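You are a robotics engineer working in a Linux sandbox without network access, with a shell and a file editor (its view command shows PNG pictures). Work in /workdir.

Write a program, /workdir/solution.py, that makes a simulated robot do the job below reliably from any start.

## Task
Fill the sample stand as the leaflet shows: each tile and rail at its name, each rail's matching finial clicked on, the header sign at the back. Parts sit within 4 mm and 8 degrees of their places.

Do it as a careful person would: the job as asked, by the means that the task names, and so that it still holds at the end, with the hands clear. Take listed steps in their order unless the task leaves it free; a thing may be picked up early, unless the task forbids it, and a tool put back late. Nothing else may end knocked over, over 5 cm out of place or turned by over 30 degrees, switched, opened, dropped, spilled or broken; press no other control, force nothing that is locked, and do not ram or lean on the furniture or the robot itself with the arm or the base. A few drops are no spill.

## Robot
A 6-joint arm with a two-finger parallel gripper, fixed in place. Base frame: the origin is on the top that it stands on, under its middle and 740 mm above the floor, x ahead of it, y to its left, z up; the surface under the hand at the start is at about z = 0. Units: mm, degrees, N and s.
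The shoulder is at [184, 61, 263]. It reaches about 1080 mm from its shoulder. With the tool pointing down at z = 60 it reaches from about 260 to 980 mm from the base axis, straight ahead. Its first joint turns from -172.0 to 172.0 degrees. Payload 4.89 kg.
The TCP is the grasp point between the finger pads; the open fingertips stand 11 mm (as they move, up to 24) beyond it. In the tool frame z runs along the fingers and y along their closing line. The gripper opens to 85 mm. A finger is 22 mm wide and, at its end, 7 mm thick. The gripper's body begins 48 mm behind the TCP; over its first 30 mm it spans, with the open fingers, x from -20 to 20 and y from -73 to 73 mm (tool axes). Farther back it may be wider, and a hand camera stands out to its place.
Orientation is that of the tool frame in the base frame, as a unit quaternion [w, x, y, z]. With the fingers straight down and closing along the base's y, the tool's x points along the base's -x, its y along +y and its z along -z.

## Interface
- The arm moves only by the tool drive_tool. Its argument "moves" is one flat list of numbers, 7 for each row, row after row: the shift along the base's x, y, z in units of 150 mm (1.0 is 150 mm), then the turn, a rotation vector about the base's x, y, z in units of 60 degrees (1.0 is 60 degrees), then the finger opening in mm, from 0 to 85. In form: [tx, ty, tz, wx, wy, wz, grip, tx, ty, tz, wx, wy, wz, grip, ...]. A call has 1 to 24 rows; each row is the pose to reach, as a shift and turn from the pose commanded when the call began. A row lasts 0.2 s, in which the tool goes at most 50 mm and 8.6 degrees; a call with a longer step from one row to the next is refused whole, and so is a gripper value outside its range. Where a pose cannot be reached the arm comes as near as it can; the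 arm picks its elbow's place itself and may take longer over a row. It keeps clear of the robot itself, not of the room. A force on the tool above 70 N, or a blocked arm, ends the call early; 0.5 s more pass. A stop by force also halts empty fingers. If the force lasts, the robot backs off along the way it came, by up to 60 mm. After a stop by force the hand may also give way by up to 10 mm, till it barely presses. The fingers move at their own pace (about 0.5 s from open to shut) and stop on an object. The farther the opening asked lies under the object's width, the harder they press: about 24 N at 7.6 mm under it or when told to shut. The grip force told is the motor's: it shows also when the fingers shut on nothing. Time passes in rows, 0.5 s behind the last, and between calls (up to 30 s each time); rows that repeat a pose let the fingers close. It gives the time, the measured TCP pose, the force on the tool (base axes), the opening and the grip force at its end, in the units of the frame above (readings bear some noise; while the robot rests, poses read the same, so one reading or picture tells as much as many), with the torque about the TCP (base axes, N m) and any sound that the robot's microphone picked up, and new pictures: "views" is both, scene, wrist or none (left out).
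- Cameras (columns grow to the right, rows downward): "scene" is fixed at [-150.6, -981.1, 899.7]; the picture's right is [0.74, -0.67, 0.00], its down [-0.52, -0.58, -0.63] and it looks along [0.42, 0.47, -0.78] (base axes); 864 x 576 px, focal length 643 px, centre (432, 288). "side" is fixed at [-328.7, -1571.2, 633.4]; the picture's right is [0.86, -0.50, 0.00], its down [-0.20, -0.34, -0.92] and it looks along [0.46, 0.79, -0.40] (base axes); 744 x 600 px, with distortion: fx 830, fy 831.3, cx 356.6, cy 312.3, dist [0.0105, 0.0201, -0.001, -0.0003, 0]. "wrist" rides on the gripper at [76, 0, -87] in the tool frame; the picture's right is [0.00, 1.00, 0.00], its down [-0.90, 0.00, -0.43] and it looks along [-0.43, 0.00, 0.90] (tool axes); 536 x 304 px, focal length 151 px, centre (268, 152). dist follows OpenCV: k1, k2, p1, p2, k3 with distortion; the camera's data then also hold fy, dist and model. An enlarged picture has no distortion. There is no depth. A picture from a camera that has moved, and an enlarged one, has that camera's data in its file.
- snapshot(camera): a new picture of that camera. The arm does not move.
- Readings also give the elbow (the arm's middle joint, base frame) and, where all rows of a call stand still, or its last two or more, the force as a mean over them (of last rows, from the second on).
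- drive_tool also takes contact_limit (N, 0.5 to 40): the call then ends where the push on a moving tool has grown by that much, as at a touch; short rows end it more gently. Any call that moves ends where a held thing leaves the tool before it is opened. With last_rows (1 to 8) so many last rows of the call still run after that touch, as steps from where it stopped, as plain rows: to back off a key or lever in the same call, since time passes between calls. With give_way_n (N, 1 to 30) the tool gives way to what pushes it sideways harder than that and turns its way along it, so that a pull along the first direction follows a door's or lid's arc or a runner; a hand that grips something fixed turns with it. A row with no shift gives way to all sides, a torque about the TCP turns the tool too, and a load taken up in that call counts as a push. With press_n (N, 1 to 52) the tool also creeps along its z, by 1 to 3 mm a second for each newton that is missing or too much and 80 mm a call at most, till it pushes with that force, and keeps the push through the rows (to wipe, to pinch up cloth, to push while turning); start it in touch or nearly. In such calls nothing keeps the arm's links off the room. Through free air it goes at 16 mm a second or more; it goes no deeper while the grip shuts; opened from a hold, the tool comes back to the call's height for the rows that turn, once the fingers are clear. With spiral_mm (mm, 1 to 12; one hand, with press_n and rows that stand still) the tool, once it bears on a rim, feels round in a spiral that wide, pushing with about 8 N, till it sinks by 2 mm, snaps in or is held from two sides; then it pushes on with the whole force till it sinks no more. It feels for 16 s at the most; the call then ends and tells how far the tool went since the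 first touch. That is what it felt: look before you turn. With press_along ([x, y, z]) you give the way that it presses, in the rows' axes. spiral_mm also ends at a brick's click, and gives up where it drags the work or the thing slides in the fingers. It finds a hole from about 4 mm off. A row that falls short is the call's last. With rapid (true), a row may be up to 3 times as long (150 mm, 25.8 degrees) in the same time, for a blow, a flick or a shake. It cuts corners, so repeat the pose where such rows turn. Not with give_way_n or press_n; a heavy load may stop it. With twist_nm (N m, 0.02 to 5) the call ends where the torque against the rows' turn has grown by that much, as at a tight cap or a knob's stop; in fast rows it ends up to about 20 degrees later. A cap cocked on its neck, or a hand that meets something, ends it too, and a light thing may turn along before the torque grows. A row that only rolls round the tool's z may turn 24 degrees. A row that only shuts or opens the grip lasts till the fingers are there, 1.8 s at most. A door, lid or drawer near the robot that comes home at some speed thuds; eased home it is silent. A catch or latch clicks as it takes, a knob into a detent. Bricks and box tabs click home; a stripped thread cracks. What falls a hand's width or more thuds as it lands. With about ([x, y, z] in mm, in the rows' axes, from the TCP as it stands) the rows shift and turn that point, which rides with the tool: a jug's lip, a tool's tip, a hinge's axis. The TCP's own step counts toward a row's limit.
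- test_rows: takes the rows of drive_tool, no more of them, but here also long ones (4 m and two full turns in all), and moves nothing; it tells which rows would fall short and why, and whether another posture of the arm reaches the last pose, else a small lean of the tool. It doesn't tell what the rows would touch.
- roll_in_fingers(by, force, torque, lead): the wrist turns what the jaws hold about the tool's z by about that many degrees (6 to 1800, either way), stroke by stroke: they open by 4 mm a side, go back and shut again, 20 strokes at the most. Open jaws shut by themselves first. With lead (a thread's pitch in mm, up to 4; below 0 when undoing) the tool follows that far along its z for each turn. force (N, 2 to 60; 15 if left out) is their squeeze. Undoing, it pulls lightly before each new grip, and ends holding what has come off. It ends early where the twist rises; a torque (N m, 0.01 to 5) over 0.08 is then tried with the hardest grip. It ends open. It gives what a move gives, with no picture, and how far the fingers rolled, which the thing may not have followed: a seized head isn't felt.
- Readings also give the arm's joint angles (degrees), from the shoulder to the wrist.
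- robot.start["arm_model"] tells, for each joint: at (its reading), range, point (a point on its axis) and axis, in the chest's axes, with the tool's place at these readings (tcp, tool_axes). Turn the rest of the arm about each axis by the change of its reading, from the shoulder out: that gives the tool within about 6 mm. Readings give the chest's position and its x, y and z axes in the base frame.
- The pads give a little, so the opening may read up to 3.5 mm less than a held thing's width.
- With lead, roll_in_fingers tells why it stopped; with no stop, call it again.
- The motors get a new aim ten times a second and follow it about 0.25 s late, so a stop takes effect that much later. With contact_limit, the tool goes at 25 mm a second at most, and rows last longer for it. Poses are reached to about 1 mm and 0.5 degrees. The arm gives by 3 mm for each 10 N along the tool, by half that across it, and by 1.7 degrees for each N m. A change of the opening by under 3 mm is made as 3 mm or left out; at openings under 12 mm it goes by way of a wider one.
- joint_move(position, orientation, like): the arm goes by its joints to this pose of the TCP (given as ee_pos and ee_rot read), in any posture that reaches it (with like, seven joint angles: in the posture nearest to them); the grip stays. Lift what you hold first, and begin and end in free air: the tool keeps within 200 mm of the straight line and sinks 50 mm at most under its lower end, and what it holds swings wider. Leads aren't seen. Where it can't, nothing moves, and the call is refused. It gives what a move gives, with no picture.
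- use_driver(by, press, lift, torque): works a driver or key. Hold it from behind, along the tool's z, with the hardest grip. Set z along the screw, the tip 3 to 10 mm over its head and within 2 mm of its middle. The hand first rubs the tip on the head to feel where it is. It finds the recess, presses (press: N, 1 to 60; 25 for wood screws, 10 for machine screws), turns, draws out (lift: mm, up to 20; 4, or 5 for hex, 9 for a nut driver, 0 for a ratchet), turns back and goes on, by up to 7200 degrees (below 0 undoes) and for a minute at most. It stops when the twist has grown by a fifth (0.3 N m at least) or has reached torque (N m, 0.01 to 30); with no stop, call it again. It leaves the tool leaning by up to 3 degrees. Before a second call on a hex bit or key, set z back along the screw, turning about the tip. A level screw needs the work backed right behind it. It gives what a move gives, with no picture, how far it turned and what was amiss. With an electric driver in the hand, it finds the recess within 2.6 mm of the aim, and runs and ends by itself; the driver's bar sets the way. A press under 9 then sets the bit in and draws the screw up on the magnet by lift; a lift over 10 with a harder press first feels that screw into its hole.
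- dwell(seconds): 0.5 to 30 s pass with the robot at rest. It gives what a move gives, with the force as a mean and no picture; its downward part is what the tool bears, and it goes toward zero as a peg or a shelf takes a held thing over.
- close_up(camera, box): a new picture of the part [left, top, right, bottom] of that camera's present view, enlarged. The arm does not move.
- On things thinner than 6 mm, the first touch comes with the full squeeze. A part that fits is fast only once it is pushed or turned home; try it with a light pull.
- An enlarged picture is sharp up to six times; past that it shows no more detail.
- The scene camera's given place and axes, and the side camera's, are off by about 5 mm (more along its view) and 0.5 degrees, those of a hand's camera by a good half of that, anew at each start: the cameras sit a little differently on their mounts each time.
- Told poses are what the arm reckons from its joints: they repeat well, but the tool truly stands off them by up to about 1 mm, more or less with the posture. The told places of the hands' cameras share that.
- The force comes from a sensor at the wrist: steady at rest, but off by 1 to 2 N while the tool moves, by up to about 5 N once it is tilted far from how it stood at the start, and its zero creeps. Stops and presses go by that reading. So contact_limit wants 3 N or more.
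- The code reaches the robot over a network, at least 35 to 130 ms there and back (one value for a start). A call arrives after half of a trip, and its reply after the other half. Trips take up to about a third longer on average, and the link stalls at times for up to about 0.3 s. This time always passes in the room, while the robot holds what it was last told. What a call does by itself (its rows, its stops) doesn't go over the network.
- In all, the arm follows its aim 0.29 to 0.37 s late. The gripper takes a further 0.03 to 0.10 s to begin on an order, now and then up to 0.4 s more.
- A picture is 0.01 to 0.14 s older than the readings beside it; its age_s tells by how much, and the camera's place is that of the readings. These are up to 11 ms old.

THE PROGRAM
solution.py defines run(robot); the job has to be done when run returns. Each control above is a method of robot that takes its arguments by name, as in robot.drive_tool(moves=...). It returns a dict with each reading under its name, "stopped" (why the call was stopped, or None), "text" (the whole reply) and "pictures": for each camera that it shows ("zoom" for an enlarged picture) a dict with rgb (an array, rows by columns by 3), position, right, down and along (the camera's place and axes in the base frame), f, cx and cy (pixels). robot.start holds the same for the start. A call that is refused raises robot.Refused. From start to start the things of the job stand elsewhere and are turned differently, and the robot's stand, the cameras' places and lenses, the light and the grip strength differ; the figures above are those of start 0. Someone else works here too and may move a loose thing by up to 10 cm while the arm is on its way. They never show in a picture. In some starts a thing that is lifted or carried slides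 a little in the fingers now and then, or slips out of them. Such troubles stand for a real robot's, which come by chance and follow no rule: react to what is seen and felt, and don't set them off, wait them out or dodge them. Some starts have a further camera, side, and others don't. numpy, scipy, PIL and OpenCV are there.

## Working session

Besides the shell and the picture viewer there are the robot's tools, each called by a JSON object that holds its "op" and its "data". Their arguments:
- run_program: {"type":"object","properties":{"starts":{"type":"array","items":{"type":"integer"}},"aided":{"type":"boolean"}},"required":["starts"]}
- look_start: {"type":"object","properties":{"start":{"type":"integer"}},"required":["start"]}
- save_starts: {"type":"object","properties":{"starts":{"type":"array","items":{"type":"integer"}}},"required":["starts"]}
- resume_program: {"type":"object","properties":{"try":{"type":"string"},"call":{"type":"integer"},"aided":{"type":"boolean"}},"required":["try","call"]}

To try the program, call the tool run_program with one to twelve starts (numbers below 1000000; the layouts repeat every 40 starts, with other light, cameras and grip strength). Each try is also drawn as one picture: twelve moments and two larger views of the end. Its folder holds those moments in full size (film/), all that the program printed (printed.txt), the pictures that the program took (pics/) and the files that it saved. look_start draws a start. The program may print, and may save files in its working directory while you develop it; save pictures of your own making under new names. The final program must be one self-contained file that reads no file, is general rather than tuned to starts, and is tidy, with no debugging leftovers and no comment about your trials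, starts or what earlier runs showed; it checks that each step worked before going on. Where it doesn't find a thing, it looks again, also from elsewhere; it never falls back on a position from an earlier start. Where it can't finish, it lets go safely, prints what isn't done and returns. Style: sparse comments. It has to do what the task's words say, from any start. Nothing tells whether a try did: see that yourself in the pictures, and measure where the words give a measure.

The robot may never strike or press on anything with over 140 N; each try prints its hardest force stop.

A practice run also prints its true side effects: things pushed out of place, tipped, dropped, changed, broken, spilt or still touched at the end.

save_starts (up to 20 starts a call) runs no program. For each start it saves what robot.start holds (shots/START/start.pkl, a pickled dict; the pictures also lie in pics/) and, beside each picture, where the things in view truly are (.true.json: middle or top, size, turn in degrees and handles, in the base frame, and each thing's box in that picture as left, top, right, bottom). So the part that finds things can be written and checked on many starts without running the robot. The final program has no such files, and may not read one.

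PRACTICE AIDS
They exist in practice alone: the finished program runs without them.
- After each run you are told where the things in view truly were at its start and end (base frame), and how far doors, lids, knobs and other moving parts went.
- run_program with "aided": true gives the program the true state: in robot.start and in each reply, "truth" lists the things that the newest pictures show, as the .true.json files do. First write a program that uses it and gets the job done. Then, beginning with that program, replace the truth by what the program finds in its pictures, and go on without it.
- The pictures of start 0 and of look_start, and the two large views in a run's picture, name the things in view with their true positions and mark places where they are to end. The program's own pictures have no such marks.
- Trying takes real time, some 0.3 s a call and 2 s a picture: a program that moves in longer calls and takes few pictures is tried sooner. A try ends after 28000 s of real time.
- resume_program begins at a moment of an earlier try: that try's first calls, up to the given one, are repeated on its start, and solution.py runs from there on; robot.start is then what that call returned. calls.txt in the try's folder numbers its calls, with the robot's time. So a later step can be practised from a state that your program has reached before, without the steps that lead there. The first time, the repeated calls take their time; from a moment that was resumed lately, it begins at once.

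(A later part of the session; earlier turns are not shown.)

{"op": "run_program", "data": {"starts": [80,81,83,84,88,94,95,97,98,99], "aided": true}}

```text
start 80: the program ran to its end; ended at 1039 s after 577 calls; force stops 0; side effects: none; picture: runs/030_start80/film.png
truly, at the start (base frame, mm): sample stand middle [317.0, -470.0, 45.0], turned -89.0 degrees; blue enamel tile middle [305.0, -223.0, 47.0], turned -90.0 degrees; red enamel tile middle [365.0, -127.0, 47.0], turned -90.0 degrees; cream enamel tile middle [245.0, -223.0, 47.0], turned -90.0 degrees; green enamel tile middle [245.0, -127.0, 47.0], turned -90.0 degrees; black enamel tile middle [365.0, -223.0, 47.0], turned -90.0 degrees; yellow enamel tile middle [305.0, -127.0, 47.0], turned -90.0 degrees; header sign middle [420.0, -175.0, 49.0], turned -90.0 degrees; brass rail sample middle [366.0, -777.0, 56.0], turned -92.0 degrees; copper rail sample middle [364.0, -832.0, 56.0], turned -92.0 degrees; nickel rail sample middle [368.0, -722.0, 56.0], turned -92.0 degrees; brass finial middle [254.0, -909.0, 16.0], turned -146.0 degrees; copper finial middle [179.0, -767.0, 16.0], turned -18.0 degrees; nickel finial middle [236.0, -782.0, 25.0], turned 20.0 degrees; tile board middle [320.0, -175.0, 14.0], turned -90.0 degrees
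truly, at the end (base frame, mm): sample stand middle [317.0, -470.0, 45.0], turned -89.0 degrees; blue enamel tile middle [264.0, -345.0, 46.0], turned -89.0 degrees; red enamel tile middle [265.0, -415.0, 46.0], turned -89.0 degrees; cream enamel tile middle [266.0, -485.0, 46.0], turned -89.0 degrees; green enamel tile middle [319.0, -344.0, 70.0], turned -89.0 degrees; black enamel tile middle [320.0, -415.0, 70.0], turned -88.0 degrees; yellow enamel tile middle [321.0, -485.0, 70.0], turned -89.0 degrees; header sign middle [376.0, -414.0, 112.0], turned 91.0 degrees; brass rail sample middle [265.0, -585.0, 55.0], turned -77.0 degrees; copper rail sample middle [319.0, -584.0, 55.0], turned -88.0 degrees; nickel rail sample middle [373.0, -583.0, 55.0], turned -90.0 degrees; brass finial middle [265.0, -585.0, 106.0], turned -144.0 degrees; copper finial middle [319.0, -584.0, 106.0], turned -5.0 degrees; nickel finial middle [373.0, -583.0, 106.0], turned 39.0 degrees; tile board middle [320.0, -175.0, 14.0], turned -90.0 degrees; rail board middle [316.0, -775.0, 15.0], turned -92.0 degrees
header sign: it slipped out of the fingers (forced)
header sign: it slipped out of the fingers (forced)
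blue tile: it slipped out of the fingers (forced)
brass rail: it slipped out of the fingers (forced)
copper finial: it is not where it was
The stand is filled.
[1039] END real 1430 cpu 276

start 81: the program ran to its end; ended at 1295 s after 660 calls; force stops 0; side effects: none; picture: runs/030_start81/film.png
truly, at the start (base frame, mm): sample stand middle [520.0, -300.0, 45.0], turned -180.0 degrees; blue enamel tile middle [777.0, -305.0, 47.0], turned 180.0 degrees; red enamel tile middle [873.0, -365.0, 47.0], turned 180.0 degrees; cream enamel tile middle [777.0, -245.0, 47.0], turned 180.0 degrees; green enamel tile middle [873.0, -245.0, 47.0], turned 180.0 degrees; black enamel tile middle [777.0, -365.0, 47.0], turned 180.0 degrees; yellow enamel tile middle [873.0, -305.0, 47.0], turned 180.0 degrees; header sign middle [825.0, -420.0, 49.0], turned 180.0 degrees; brass rail sample middle [230.0, -370.0, 56.0], turned -180.0 degrees; copper rail sample middle [175.0, -370.0, 56.0], turned -180.0 degrees; nickel rail sample middle [285.0, -370.0, 56.0], turned -180.0 degrees; brass finial middle [190.0, -174.0, 16.0], turned -1.0 degrees; copper finial middle [322.0, -175.0, 16.0], turned -79.0 degrees; nickel finial middle [234.0, -231.0, 25.0], turned 24.0 degrees
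truly, at the end (base frame, mm): sample stand middle [538.0, -236.0, 45.0], turned -180.0 degrees; blue enamel tile middle [663.0, -185.0, 46.0], turned -180.0 degrees; red enamel tile middle [593.0, -185.0, 46.0], turned 180.0 degrees; cream enamel tile middle [523.0, -185.0, 46.0], turned -180.0 degrees; green enamel tile middle [663.0, -240.0, 70.0], turned -180.0 degrees; black enamel tile middle [593.0, -240.0, 70.0], turned -179.0 degrees; yellow enamel tile middle [523.0, -240.0, 70.0], turned -180.0 degrees; header sign middle [594.0, -297.0, 112.0], turned 0.0 degrees; brass rail sample middle [423.0, -182.0, 55.0], turned 180.0 degrees; copper rail sample middle [423.0, -236.0, 55.0], turned 147.0 degrees; nickel rail sample middle [423.0, -290.0, 55.0], turned -179.0 degrees; brass finial middle [423.0, -182.0, 106.0], turned -15.0 degrees; copper finial middle [423.0, -236.0, 106.0], turned -64.0 degrees; nickel finial middle [423.0, -290.0, 106.0], turned 41.0 degrees; tile board middle [825.0, -320.0, 14.0], turned -180.0 degrees; rail board middle [230.0, -320.0, 15.0], turned -180.0 degrees
header sign: it slipped out of the fingers (forced)
header sign: it slipped out of the fingers (forced)
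green tile: it slipped out of the fingers (forced)
copper rail: it slipped out of the fingers (forced)
copper rail: it slipped out of the fingers
The stand is filled.
[1295] END real 1881 cpu 476

start 83: the program ran to its end; ended at 1066 s after 574 calls; force stops 0; side effects: none; picture: runs/030_start83/film.png
truly, at the start (base frame, mm): sample stand middle [525.0, -302.0, 45.0], turned 179.0 degrees; blue enamel tile middle [777.0, -305.0, 47.0], turned 180.0 degrees; red enamel tile middle [873.0, -365.0, 47.0], turned 180.0 degrees; cream enamel tile middle [777.0, -245.0, 47.0], turned 180.0 degrees; green enamel tile middle [873.0, -245.0, 47.0], turned 180.0 degrees; black enamel tile middle [777.0, -365.0, 47.0], turned 180.0 degrees; yellow enamel tile middle [873.0, -305.0, 47.0], turned 180.0 degrees; header sign middle [825.0, -420.0, 49.0], turned 180.0 degrees; brass rail sample middle [230.0, -370.0, 56.0], turned -180.0 degrees; copper rail sample middle [175.0, -370.0, 56.0], turned -180.0 degrees; nickel rail sample middle [285.0, -370.0, 56.0], turned -180.0 degrees; brass finial middle [209.0, -172.0, 16.0], turned -157.0 degrees; copper finial middle [274.0, -226.0, 25.0], turned 73.0 degrees; nickel finial middle [230.0, -275.0, 25.0], turned 0.0 degrees
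truly, at the end (base frame, mm): sample stand middle [525.0, -303.0, 45.0], turned 179.0 degrees; blue enamel tile middle [650.0, -253.0, 46.0], turned 180.0 degrees; red enamel tile middle [580.0, -252.0, 46.0], turned 179.0 degrees; cream enamel tile middle [510.0, -252.0, 46.0], turned 180.0 degrees; green enamel tile middle [650.0, -308.0, 70.0], turned -1.0 degrees; black enamel tile middle [580.0, -307.0, 70.0], turned 179.0 degrees; yellow enamel tile middle [510.0, -306.0, 70.0], turned 179.0 degrees; header sign middle [579.0, -365.0, 112.0], turned 179.0 degrees; brass rail sample middle [410.0, -247.0, 55.0], turned 179.0 degrees; copper rail sample middle [410.0, -301.0, 55.0], turned 179.0 degrees; nickel rail sample middle [409.0, -355.0, 55.0], turned -138.0 degrees; brass finial middle [410.0, -247.0, 106.0], turned 177.0 degrees; copper finial middle [410.0, -301.0, 106.0], turned 90.0 degrees; nickel finial middle [409.0, -355.0, 106.0], turned 27.0 degrees; tile board middle [825.0, -320.0, 14.0], turned 180.0 degrees; rail board middle [230.0, -320.0, 15.0], turned 180.0 degrees
header sign: it slipped out of the fingers (forced)
header sign: it slipped out of the fingers (forced)
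green tile: it slipped out of the fingers (forced)
nickel rail: it slipped out of the fingers (forced)
The stand is filled.
[1066] END real 1370 cpu 247

start 84: the program ran to its end; ended at 809 s after 479 calls; force stops 0; side effects: none; picture: runs/030_start84/film.png
truly, at the start (base frame, mm): sample stand middle [516.0, -320.0, 45.0], turned -177.0 degrees; blue enamel tile middle [777.0, -305.0, 47.0], turned 180.0 degrees; red enamel tile middle [873.0, -365.0, 47.0], turned 180.0 degrees; cream enamel tile middle [777.0, -245.0, 47.0], turned 180.0 degrees; green enamel tile middle [873.0, -245.0, 47.0], turned 180.0 degrees; black enamel tile middle [777.0, -365.0, 47.0], turned 180.0 degrees; yellow enamel tile middle [873.0, -305.0, 47.0], turned 180.0 degrees; header sign middle [825.0, -420.0, 49.0], turned 180.0 degrees; brass rail sample middle [230.0, -370.0, 56.0], turned -180.0 degrees; copper rail sample middle [175.0, -370.0, 56.0], turned -180.0 degrees; nickel rail sample middle [285.0, -370.0, 56.0], turned -180.0 degrees; brass finial middle [46.0, -319.0, 16.0], turned -7.0 degrees; copper finial middle [344.0, -169.0, 16.0], turned -118.0 degrees; nickel finial middle [224.0, -253.0, 25.0], turned -84.0 degrees; stand leaflet middle [232.0, -559.0, 133.0], turned -176.0 degrees; rail board middle [230.0, -320.0, 15.0], turned 180.0 degrees
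truly, at the end (base frame, mm): sample stand middle [516.0, -320.0, 45.0], turned -177.0 degrees; blue enamel tile middle [639.0, -263.0, 46.0], turned -177.0 degrees; red enamel tile middle [568.0, -267.0, 46.0], turned -177.0 degrees; cream enamel tile middle [498.0, -271.0, 46.0], turned -177.0 degrees; green enamel tile middle [641.0, -319.0, 70.0], turned -177.0 degrees; black enamel tile middle [571.0, -322.0, 70.0], turned -177.0 degrees; yellow enamel tile middle [501.0, -325.0, 70.0], turned -177.0 degrees; header sign middle [574.0, -377.0, 112.0], turned -177.0 degrees; brass rail sample middle [399.0, -272.0, 55.0], turned 165.0 degrees; copper rail sample middle [401.0, -326.0, 55.0], turned -177.0 degrees; nickel rail sample middle [404.0, -379.0, 55.0], turned -176.0 degrees; brass finial middle [399.0, -272.0, 106.0], turned 119.0 degrees; copper finial middle [401.0, -326.0, 106.0], turned -115.0 degrees; nickel finial middle [404.0, -379.0, 106.0], turned -50.0 degrees; tile board middle [825.0, -321.0, 14.0], turned -180.0 degrees; rail board middle [230.0, -320.0, 15.0], turned -180.0 degrees
header sign: it slipped out of the fingers (forced)
header sign: it slipped out of the fingers (forced)
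yellow tile: it slipped out of the fingers
blue tile: it slipped out of the fingers (forced)
brass rail: it slipped out of the fingers (forced)
The stand is filled.
[809] END real 1073 cpu 183

start 88: the program ran to its end; ended at 1140 s after 623 calls; force stops 0; side effects: none; picture: runs/030_start88/film.png
truly, at the start (base frame, mm): sample stand middle [521.0, -312.0, 45.0], turned 178.0 degrees; blue enamel tile middle [772.0, -332.0, 47.0], turned 179.0 degrees; red enamel tile middle [867.0, -394.0, 47.0], turned 179.0 degrees; cream enamel tile middle [774.0, -272.0, 47.0], turned 179.0 degrees; green enamel tile middle [870.0, -274.0, 47.0], turned 179.0 degrees; black enamel tile middle [771.0, -392.0, 47.0], turned 179.0 degrees; yellow enamel tile middle [868.0, -334.0, 47.0], turned 179.0 degrees; header sign middle [818.0, -448.0, 49.0], turned 179.0 degrees; brass rail sample middle [230.0, -370.0, 56.0], turned -180.0 degrees; copper rail sample middle [175.0, -370.0, 56.0], turned -180.0 degrees; nickel rail sample middle [285.0, -370.0, 56.0], turned -180.0 degrees; brass finial middle [60.0, -310.0, 16.0], turned -67.0 degrees; copper finial middle [301.0, -228.0, 25.0], turned 149.0 degrees; nickel finial middle [230.0, -275.0, 25.0], turned 0.0 degrees; stand leaflet middle [287.0, -549.0, 133.0], turned -177.0 degrees; rail board middle [230.0, -320.0, 15.0], turned 180.0 degrees
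truly, at the end (base frame, mm): sample stand middle [521.0, -312.0, 45.0], turned 178.0 degrees; blue enamel tile middle [647.0, -264.0, 46.0], turned 178.0 degrees; red enamel tile middle [577.0, -263.0, 46.0], turned 179.0 degrees; cream enamel tile middle [508.0, -261.0, 46.0], turned 179.0 degrees; green enamel tile middle [645.0, -320.0, 70.0], turned 178.0 degrees; black enamel tile middle [575.0, -318.0, 70.0], turned 178.0 degrees; yellow enamel tile middle [506.0, -316.0, 70.0], turned 179.0 degrees; header sign middle [574.0, -373.0, 112.0], turned 178.0 degrees; brass rail sample middle [407.0, -255.0, 55.0], turned 178.0 degrees; copper rail sample middle [406.0, -309.0, 55.0], turned 173.0 degrees; nickel rail sample middle [404.0, -363.0, 55.0], turned 179.0 degrees; brass finial middle [407.0, -255.0, 106.0], turned -91.0 degrees; copper finial middle [406.0, -309.0, 106.0], turned 95.0 degrees; nickel finial middle [404.0, -363.0, 106.0], turned 28.0 degrees; tile board middle [820.0, -348.0, 14.0], turned 179.0 degrees; rail board middle [230.0, -320.0, 15.0], turned 180.0 degrees
header sign: it slipped out of the fingers (forced)
header sign: it slipped out of the fingers (forced)
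header sign: it slipped out of the fingers
header sign: the arm stopped on its way: stopped in row 1: the held thing left the tool; the commanded pose is now the measured one
cream tile: it slipped out of the fingers (forced)
copper rail: it slipped out of the fingers (forced)
copper finial: it slipped out of the fingers
brass finial: it slipped out of the fingers
The stand is filled.
[1140] END real 1415 cpu 269

start 94: the program ran to its end; ended at 1260 s after 710 calls; force stops 0; side effects: none; picture: runs/030_start94/film.png
truly, at the start (base frame, mm): sample stand middle [520.0, -300.0, 45.0], turned 180.0 degrees; blue enamel tile middle [769.0, -322.0, 47.0], turned -178.0 degrees; red enamel tile middle [867.0, -380.0, 47.0], turned -178.0 degrees; cream enamel tile middle [768.0, -262.0, 47.0], turned -178.0 degrees; green enamel tile middle [864.0, -260.0, 47.0], turned -178.0 degrees; black enamel tile middle [771.0, -382.0, 47.0], turned -178.0 degrees; yellow enamel tile middle [865.0, -320.0, 47.0], turned -178.0 degrees; header sign middle [821.0, -436.0, 49.0], turned -178.0 degrees; brass rail sample middle [230.0, -370.0, 56.0], turned -180.0 degrees; copper rail sample middle [175.0, -370.0, 56.0], turned -180.0 degrees; nickel rail sample middle [285.0, -370.0, 56.0], turned -180.0 degrees; brass finial middle [32.0, -387.0, 16.0], turned -166.0 degrees; copper finial middle [339.0, -287.0, 18.0], turned 80.0 degrees; nickel finial middle [294.0, -145.0, 16.0], turned 120.0 degrees; stand leaflet middle [289.0, -554.0, 133.0], turned 174.0 degrees; rail board middle [230.0, -320.0, 15.0], turned -180.0 degrees
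truly, at the end (base frame, mm): sample stand middle [520.0, -300.0, 45.0], turned 180.0 degrees; blue enamel tile middle [645.0, -249.0, 46.0], turned -180.0 degrees; red enamel tile middle [575.0, -249.0, 46.0], turned 180.0 degrees; cream enamel tile middle [505.0, -249.0, 46.0], turned -180.0 degrees; green enamel tile middle [645.0, -304.0, 70.0], turned 180.0 degrees; black enamel tile middle [575.0, -304.0, 70.0], turned -180.0 degrees; yellow enamel tile middle [505.0, -304.0, 70.0], turned 180.0 degrees; header sign middle [576.0, -360.0, 112.0], turned 0.0 degrees; brass rail sample middle [405.0, -246.0, 55.0], turned 178.0 degrees; copper rail sample middle [405.0, -300.0, 55.0], turned -179.0 degrees; nickel rail sample middle [405.0, -354.0, 55.0], turned -179.0 degrees; brass finial middle [405.0, -246.0, 106.0], turned -43.0 degrees; copper finial middle [405.0, -300.0, 106.0], turned 159.0 degrees; nickel finial middle [405.0, -354.0, 106.0], turned 128.0 degrees; tile board middle [825.0, -312.0, 14.0], turned -179.0 degrees; rail board middle [230.0, -320.0, 15.0], turned 180.0 degrees
header sign: it slipped out of the fingers (forced)
header sign: it slipped out of the fingers (forced)
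header sign: it is not where it was
blue tile: it slipped out of the fingers (forced)
copper rail: it slipped out of the fingers (forced)
The stand is filled.
[1260] END real 1556 cpu 301

start 95: the program ran to its end; ended at 2184 s after 1037 calls; force stops 0; side effects: none; picture: runs/030_start95/film.png
truly, at the start (base frame, mm): sample stand middle [518.0, -306.0, 45.0], turned 178.0 degrees; blue enamel tile middle [777.0, -305.0, 47.0], turned 180.0 degrees; red enamel tile middle [873.0, -365.0, 47.0], turned 180.0 degrees; cream enamel tile middle [777.0, -245.0, 47.0], turned 180.0 degrees; green enamel tile middle [873.0, -245.0, 47.0], turned 180.0 degrees; black enamel tile middle [777.0, -365.0, 47.0], turned 180.0 degrees; yellow enamel tile middle [873.0, -305.0, 47.0], turned 180.0 degrees; header sign middle [825.0, -420.0, 49.0], turned 180.0 degrees; brass rail sample middle [216.0, -382.0, 56.0], turned -175.0 degrees; copper rail sample middle [161.0, -386.0, 56.0], turned -175.0 degrees; nickel rail sample middle [270.0, -377.0, 56.0], turned -175.0 degrees; brass finial middle [153.0, -291.0, 25.0], turned 5.0 degrees; copper finial middle [327.0, -151.0, 16.0], turned -109.0 degrees; nickel finial middle [259.0, -173.0, 16.0], turned -69.0 degrees; stand leaflet middle [245.0, -567.0, 133.0], turned -179.0 degrees; rail board middle [212.0, -332.0, 15.0], turned -175.0 degrees
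truly, at the end (base frame, mm): sample stand middle [518.0, -306.0, 45.0], turned 178.0 degrees; blue enamel tile middle [645.0, -260.0, 46.0], turned 178.0 degrees; red enamel tile middle [575.0, -257.0, 46.0], turned 178.0 degrees; cream enamel tile middle [505.0, -254.0, 46.0], turned 178.0 degrees; green enamel tile middle [643.0, -315.0, 70.0], turned 178.0 degrees; black enamel tile middle [573.0, -312.0, 70.0], turned 178.0 degrees; yellow enamel tile middle [503.0, -310.0, 70.0], turned 178.0 degrees; header sign middle [572.0, -368.0, 112.0], turned -2.0 degrees; brass rail sample middle [405.0, -249.0, 55.0], turned 178.0 degrees; copper rail sample middle [403.0, -302.0, 55.0], turned 178.0 degrees; nickel rail sample middle [401.0, -356.0, 55.0], turned 32.0 degrees; brass finial middle [405.0, -249.0, 106.0], turned 60.0 degrees; copper finial middle [403.0, -302.0, 106.0], turned -110.0 degrees; nickel finial middle [401.0, -356.0, 106.0], turned -55.0 degrees; tile board middle [825.0, -320.0, 14.0], turned -180.0 degrees; rail board middle [214.0, -332.0, 15.0], turned -176.0 degrees
header sign: it slipped out of the fingers (forced)
header sign: it slipped out of the fingers (forced)
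yellow tile: it slipped out of the fingers (forced)
nickel rail: it slipped out of the fingers (forced)
nickel rail: the fingers did not get hold of it
nickel rail: the fingers did not get hold of it
nickel rail: the fingers did not get hold of it
nickel rail: the fingers did not get hold of it
nickel rail: the fingers did not get hold of it
The stand is filled.
[2184] END real 3167 cpu 1490

start 97: the program ran to its end; ended at 1387 s after 738 calls; force stops 0; side effects: none; picture: runs/030_start97/film.png
truly, at the start (base frame, mm): sample stand middle [518.0, -217.0, 45.0], turned 175.0 degrees; blue enamel tile middle [777.0, -205.0, 47.0], turned 180.0 degrees; red enamel tile middle [873.0, -265.0, 47.0], turned 180.0 degrees; cream enamel tile middle [777.0, -145.0, 47.0], turned 180.0 degrees; green enamel tile middle [873.0, -145.0, 47.0], turned 180.0 degrees; black enamel tile middle [777.0, -265.0, 47.0], turned 180.0 degrees; yellow enamel tile middle [873.0, -205.0, 47.0], turned 180.0 degrees; header sign middle [825.0, -320.0, 49.0], turned 180.0 degrees; brass rail sample middle [230.0, -270.0, 56.0], turned -180.0 degrees; copper rail sample middle [175.0, -270.0, 56.0], turned -180.0 degrees; nickel rail sample middle [285.0, -270.0, 56.0], turned -180.0 degrees; brass finial middle [91.0, -297.0, 16.0], turned 88.0 degrees; copper finial middle [343.0, -25.0, 16.0], turned -144.0 degrees; nickel finial middle [230.0, -175.0, 25.0], turned 0.0 degrees; stand leaflet middle [284.0, -450.0, 133.0], turned 174.0 degrees; rail board middle [230.0, -220.0, 15.0], turned 180.0 degrees
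truly, at the end (base frame, mm): sample stand middle [518.0, -217.0, 45.0], turned 175.0 degrees; blue enamel tile middle [647.0, -176.0, 46.0], turned 175.0 degrees; red enamel tile middle [578.0, -171.0, 46.0], turned 176.0 degrees; cream enamel tile middle [508.0, -165.0, 46.0], turned 175.0 degrees; green enamel tile middle [643.0, -232.0, 70.0], turned 175.0 degrees; black enamel tile middle [573.0, -226.0, 70.0], turned 175.0 degrees; yellow enamel tile middle [504.0, -220.0, 70.0], turned 175.0 degrees; header sign middle [569.0, -283.0, 112.0], turned 175.0 degrees; brass rail sample middle [408.0, -153.0, 55.0], turned 175.0 degrees; copper rail sample middle [403.0, -208.0, 55.0], turned 80.0 degrees; nickel rail sample middle [399.0, -261.0, 55.0], turned 175.0 degrees; brass finial middle [408.0, -153.0, 106.0], turned -155.0 degrees; copper finial middle [403.0, -208.0, 106.0], turned -163.0 degrees; nickel finial middle [399.0, -261.0, 106.0], turned 3.0 degrees; stand leaflet middle [284.0, -450.0, 133.0], turned 174.0 degrees; rail board middle [230.0, -220.0, 15.0], turned 180.0 degrees
header sign: it slipped out of the fingers (forced)
header sign: it slipped out of the fingers (forced)
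blue tile: it slipped out of the fingers (forced)
copper rail: it slipped out of the fingers (forced)
The stand is filled.
[1387] END real 1804 cpu 401

start 98: the program ran to its end; ended at 3283 s after 1349 calls; force stops 0; side effects: none; picture: runs/030_start98/film.png
truly, at the start (base frame, mm): sample stand middle [523.0, -219.0, 45.0], turned -178.0 degrees; blue enamel tile middle [772.0, -218.0, 47.0], turned 179.0 degrees; red enamel tile middle [867.0, -279.0, 47.0], turned 179.0 degrees; cream enamel tile middle [773.0, -158.0, 47.0], turned 179.0 degrees; green enamel tile middle [869.0, -159.0, 47.0], turned 179.0 degrees; black enamel tile middle [771.0, -278.0, 47.0], turned 179.0 degrees; yellow enamel tile middle [868.0, -219.0, 47.0], turned 179.0 degrees; header sign middle [819.0, -333.0, 49.0], turned 179.0 degrees; brass rail sample middle [236.0, -272.0, 56.0], turned -179.0 degrees; copper rail sample middle [181.0, -274.0, 56.0], turned -179.0 degrees; nickel rail sample middle [291.0, -271.0, 56.0], turned -179.0 degrees; brass finial middle [44.0, -281.0, 16.0], turned -28.0 degrees; copper finial middle [319.0, -145.0, 25.0], turned 139.0 degrees; nickel finial middle [347.0, -69.0, 16.0], turned -83.0 degrees; stand leaflet middle [224.0, -449.0, 133.0], turned -179.0 degrees; rail board middle [235.0, -222.0, 15.0], turned -179.0 degrees
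truly, at the end (base frame, mm): sample stand middle [523.0, -219.0, 45.0], turned -178.0 degrees; blue enamel tile middle [646.0, -163.0, 46.0], turned -178.0 degrees; red enamel tile middle [576.0, -166.0, 46.0], turned -178.0 degrees; cream enamel tile middle [506.0, -169.0, 46.0], turned -178.0 degrees; green enamel tile middle [648.0, -218.0, 70.0], turned -178.0 degrees; black enamel tile middle [578.0, -221.0, 70.0], turned -178.0 degrees; yellow enamel tile middle [507.0, -223.0, 70.0], turned -178.0 degrees; header sign middle [809.0, -499.0, 3.0], turned -179.0 degrees; brass rail sample middle [406.0, -168.0, 55.0], turned -178.0 degrees; copper rail sample middle [407.0, -222.0, 55.0], turned -178.0 degrees; nickel rail sample middle [409.0, -276.0, 55.0], turned -168.0 degrees; brass finial middle [406.0, -168.0, 106.0], turned -41.0 degrees; copper finial middle [407.0, -222.0, 106.0], turned 151.0 degrees; nickel finial middle [409.0, -276.0, 106.0], turned -101.0 degrees; tile board middle [820.0, -233.0, 14.0], turned 179.0 degrees; rail board middle [235.0, -222.0, 15.0], turned -179.0 degrees
header sign: it slipped out of the fingers (forced)
header sign: the fingers did not get hold of it
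header sign: the fingers did not get hold of it
header sign: there is no way to take it
header sign: there is no way to take it
header sign: there is no way to take it
header sign: there is no way to take it
header sign: there is no way to take it
header sign: there is no way to take it
header sign: there is no way to take it
header sign: there is no way to take it
black tile: it slipped out of the fingers
red tile: it slipped out of the fingers (forced)
nickel rail: it slipped out of the fingers (forced)
header sign: there is no way to take it
header sign: there is no way to take it
header sign: there is no way to take it
header sign: there is no way to take it
header sign: there is no way to take it
header sign: there is no way to take it
header sign: there is no way to take it
header sign: there is no way to take it
header sign: there is no way to take it
header sign: there is no way to take it
header sign: there is no way to take it
header sign: there is no way to take it
header sign: there is no way to take it
header sign: there is no way to take it
header sign: there is no way to take it
Not in place: header sign
[3283] END real 3362 cpu 1271

start 99: the program ran to its end; ended at 1012 s after 547 calls; force stops 0; side effects: none; picture: runs/030_start99/film.png
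truly, at the start (base frame, mm): sample stand middle [527.0, -311.0, 45.0], turned -180.0 degrees; blue enamel tile middle [777.0, -305.0, 47.0], turned 180.0 degrees; red enamel tile middle [873.0, -365.0, 47.0], turned 180.0 degrees; cream enamel tile middle [777.0, -245.0, 47.0], turned 180.0 degrees; green enamel tile middle [873.0, -245.0, 47.0], turned 180.0 degrees; black enamel tile middle [777.0, -365.0, 47.0], turned 180.0 degrees; yellow enamel tile middle [873.0, -305.0, 47.0], turned 180.0 degrees; header sign middle [825.0, -420.0, 49.0], turned 180.0 degrees; brass rail sample middle [230.0, -370.0, 56.0], turned -180.0 degrees; copper rail sample middle [175.0, -370.0, 56.0], turned -180.0 degrees; nickel rail sample middle [285.0, -370.0, 56.0], turned -180.0 degrees; brass finial middle [175.0, -275.0, 25.0], turned 0.0 degrees; copper finial middle [321.0, -246.0, 25.0], turned 127.0 degrees; nickel finial middle [325.0, -159.0, 16.0], turned 11.0 degrees; stand leaflet middle [280.0, -557.0, 133.0], turned -176.0 degrees; rail board middle [230.0, -320.0, 15.0], turned -180.0 degrees
truly, at the end (base frame, mm): sample stand middle [527.0, -311.0, 45.0], turned -180.0 degrees; blue enamel tile middle [651.0, -259.0, 46.0], turned 180.0 degrees; red enamel tile middle [582.0, -259.0, 46.0], turned 180.0 degrees; cream enamel tile middle [511.0, -259.0, 46.0], turned -180.0 degrees; green enamel tile middle [652.0, -314.0, 70.0], turned 0.0 degrees; black enamel tile middle [582.0, -314.0, 70.0], turned -180.0 degrees; yellow enamel tile middle [512.0, -315.0, 70.0], turned -180.0 degrees; header sign middle [582.0, -370.0, 112.0], turned -180.0 degrees; brass rail sample middle [412.0, -257.0, 55.0], turned -179.0 degrees; copper rail sample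 middle [412.0, -311.0, 55.0], turned -142.0 degrees; nickel rail sample middle [412.0, -365.0, 55.0], turned 180.0 degrees; brass finial middle [412.0, -257.0, 106.0], turned 30.0 degrees; copper finial middle [412.0, -311.0, 106.0], turned 132.0 degrees; nickel finial middle [412.0, -365.0, 106.0], turned -12.0 degrees; tile board middle [825.0, -320.0, 14.0], turned 180.0 degrees; rail board middle [230.0, -320.0, 15.0], turned 180.0 degrees
header sign: it slipped out of the fingers (forced)
header sign: it slipped out of the fingers (forced)
green tile: it slipped out of the fingers (forced)
copper rail: it slipped out of the fingers (forced)
The stand is filled.
[1012] END real 1344 cpu 246
```

```bash
cd /workdir; ls; wc -l src/*.py; cat dev/build.sh; cat dev/tr.sh
```

```text
dev
pics
runs
shots
solution.py
src
start0
  458 src/a_geometry.py
  431 src/b_vision.py
  147 src/c_arm.py
  412 src/d_bench.py
  536 src/e_job.py
 1984 total
#!/bin/bash
cd /workdir; cat src/*.py > solution.py; [ "$1" = final ] || sed "s/^#SETTINGS/$1/" dev/hooks.py >> solution.py; python3 -c "import solution" && wc -l solution.py
#!/bin/bash
# dev/tr.sh RUN:START FROM TO [width]  -- trace without fits between two clock times
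d=/workdir/runs/$(printf %03d ${1%:*})_start${1#*:}
awk -v a=$2 -v b=$3 '/^\[[0-9]+\]/{t=substr($1,2)+0} t>=a&&t<=b' $d/trace.txt | grep -v "^\[[0-9]*\]  fit" | grep -v "^     " | sed 's/stopped in row//; s/the force on the tool changed by as much a*/touch/; s/  */ /g' | cut -c1-${4:-170}
```

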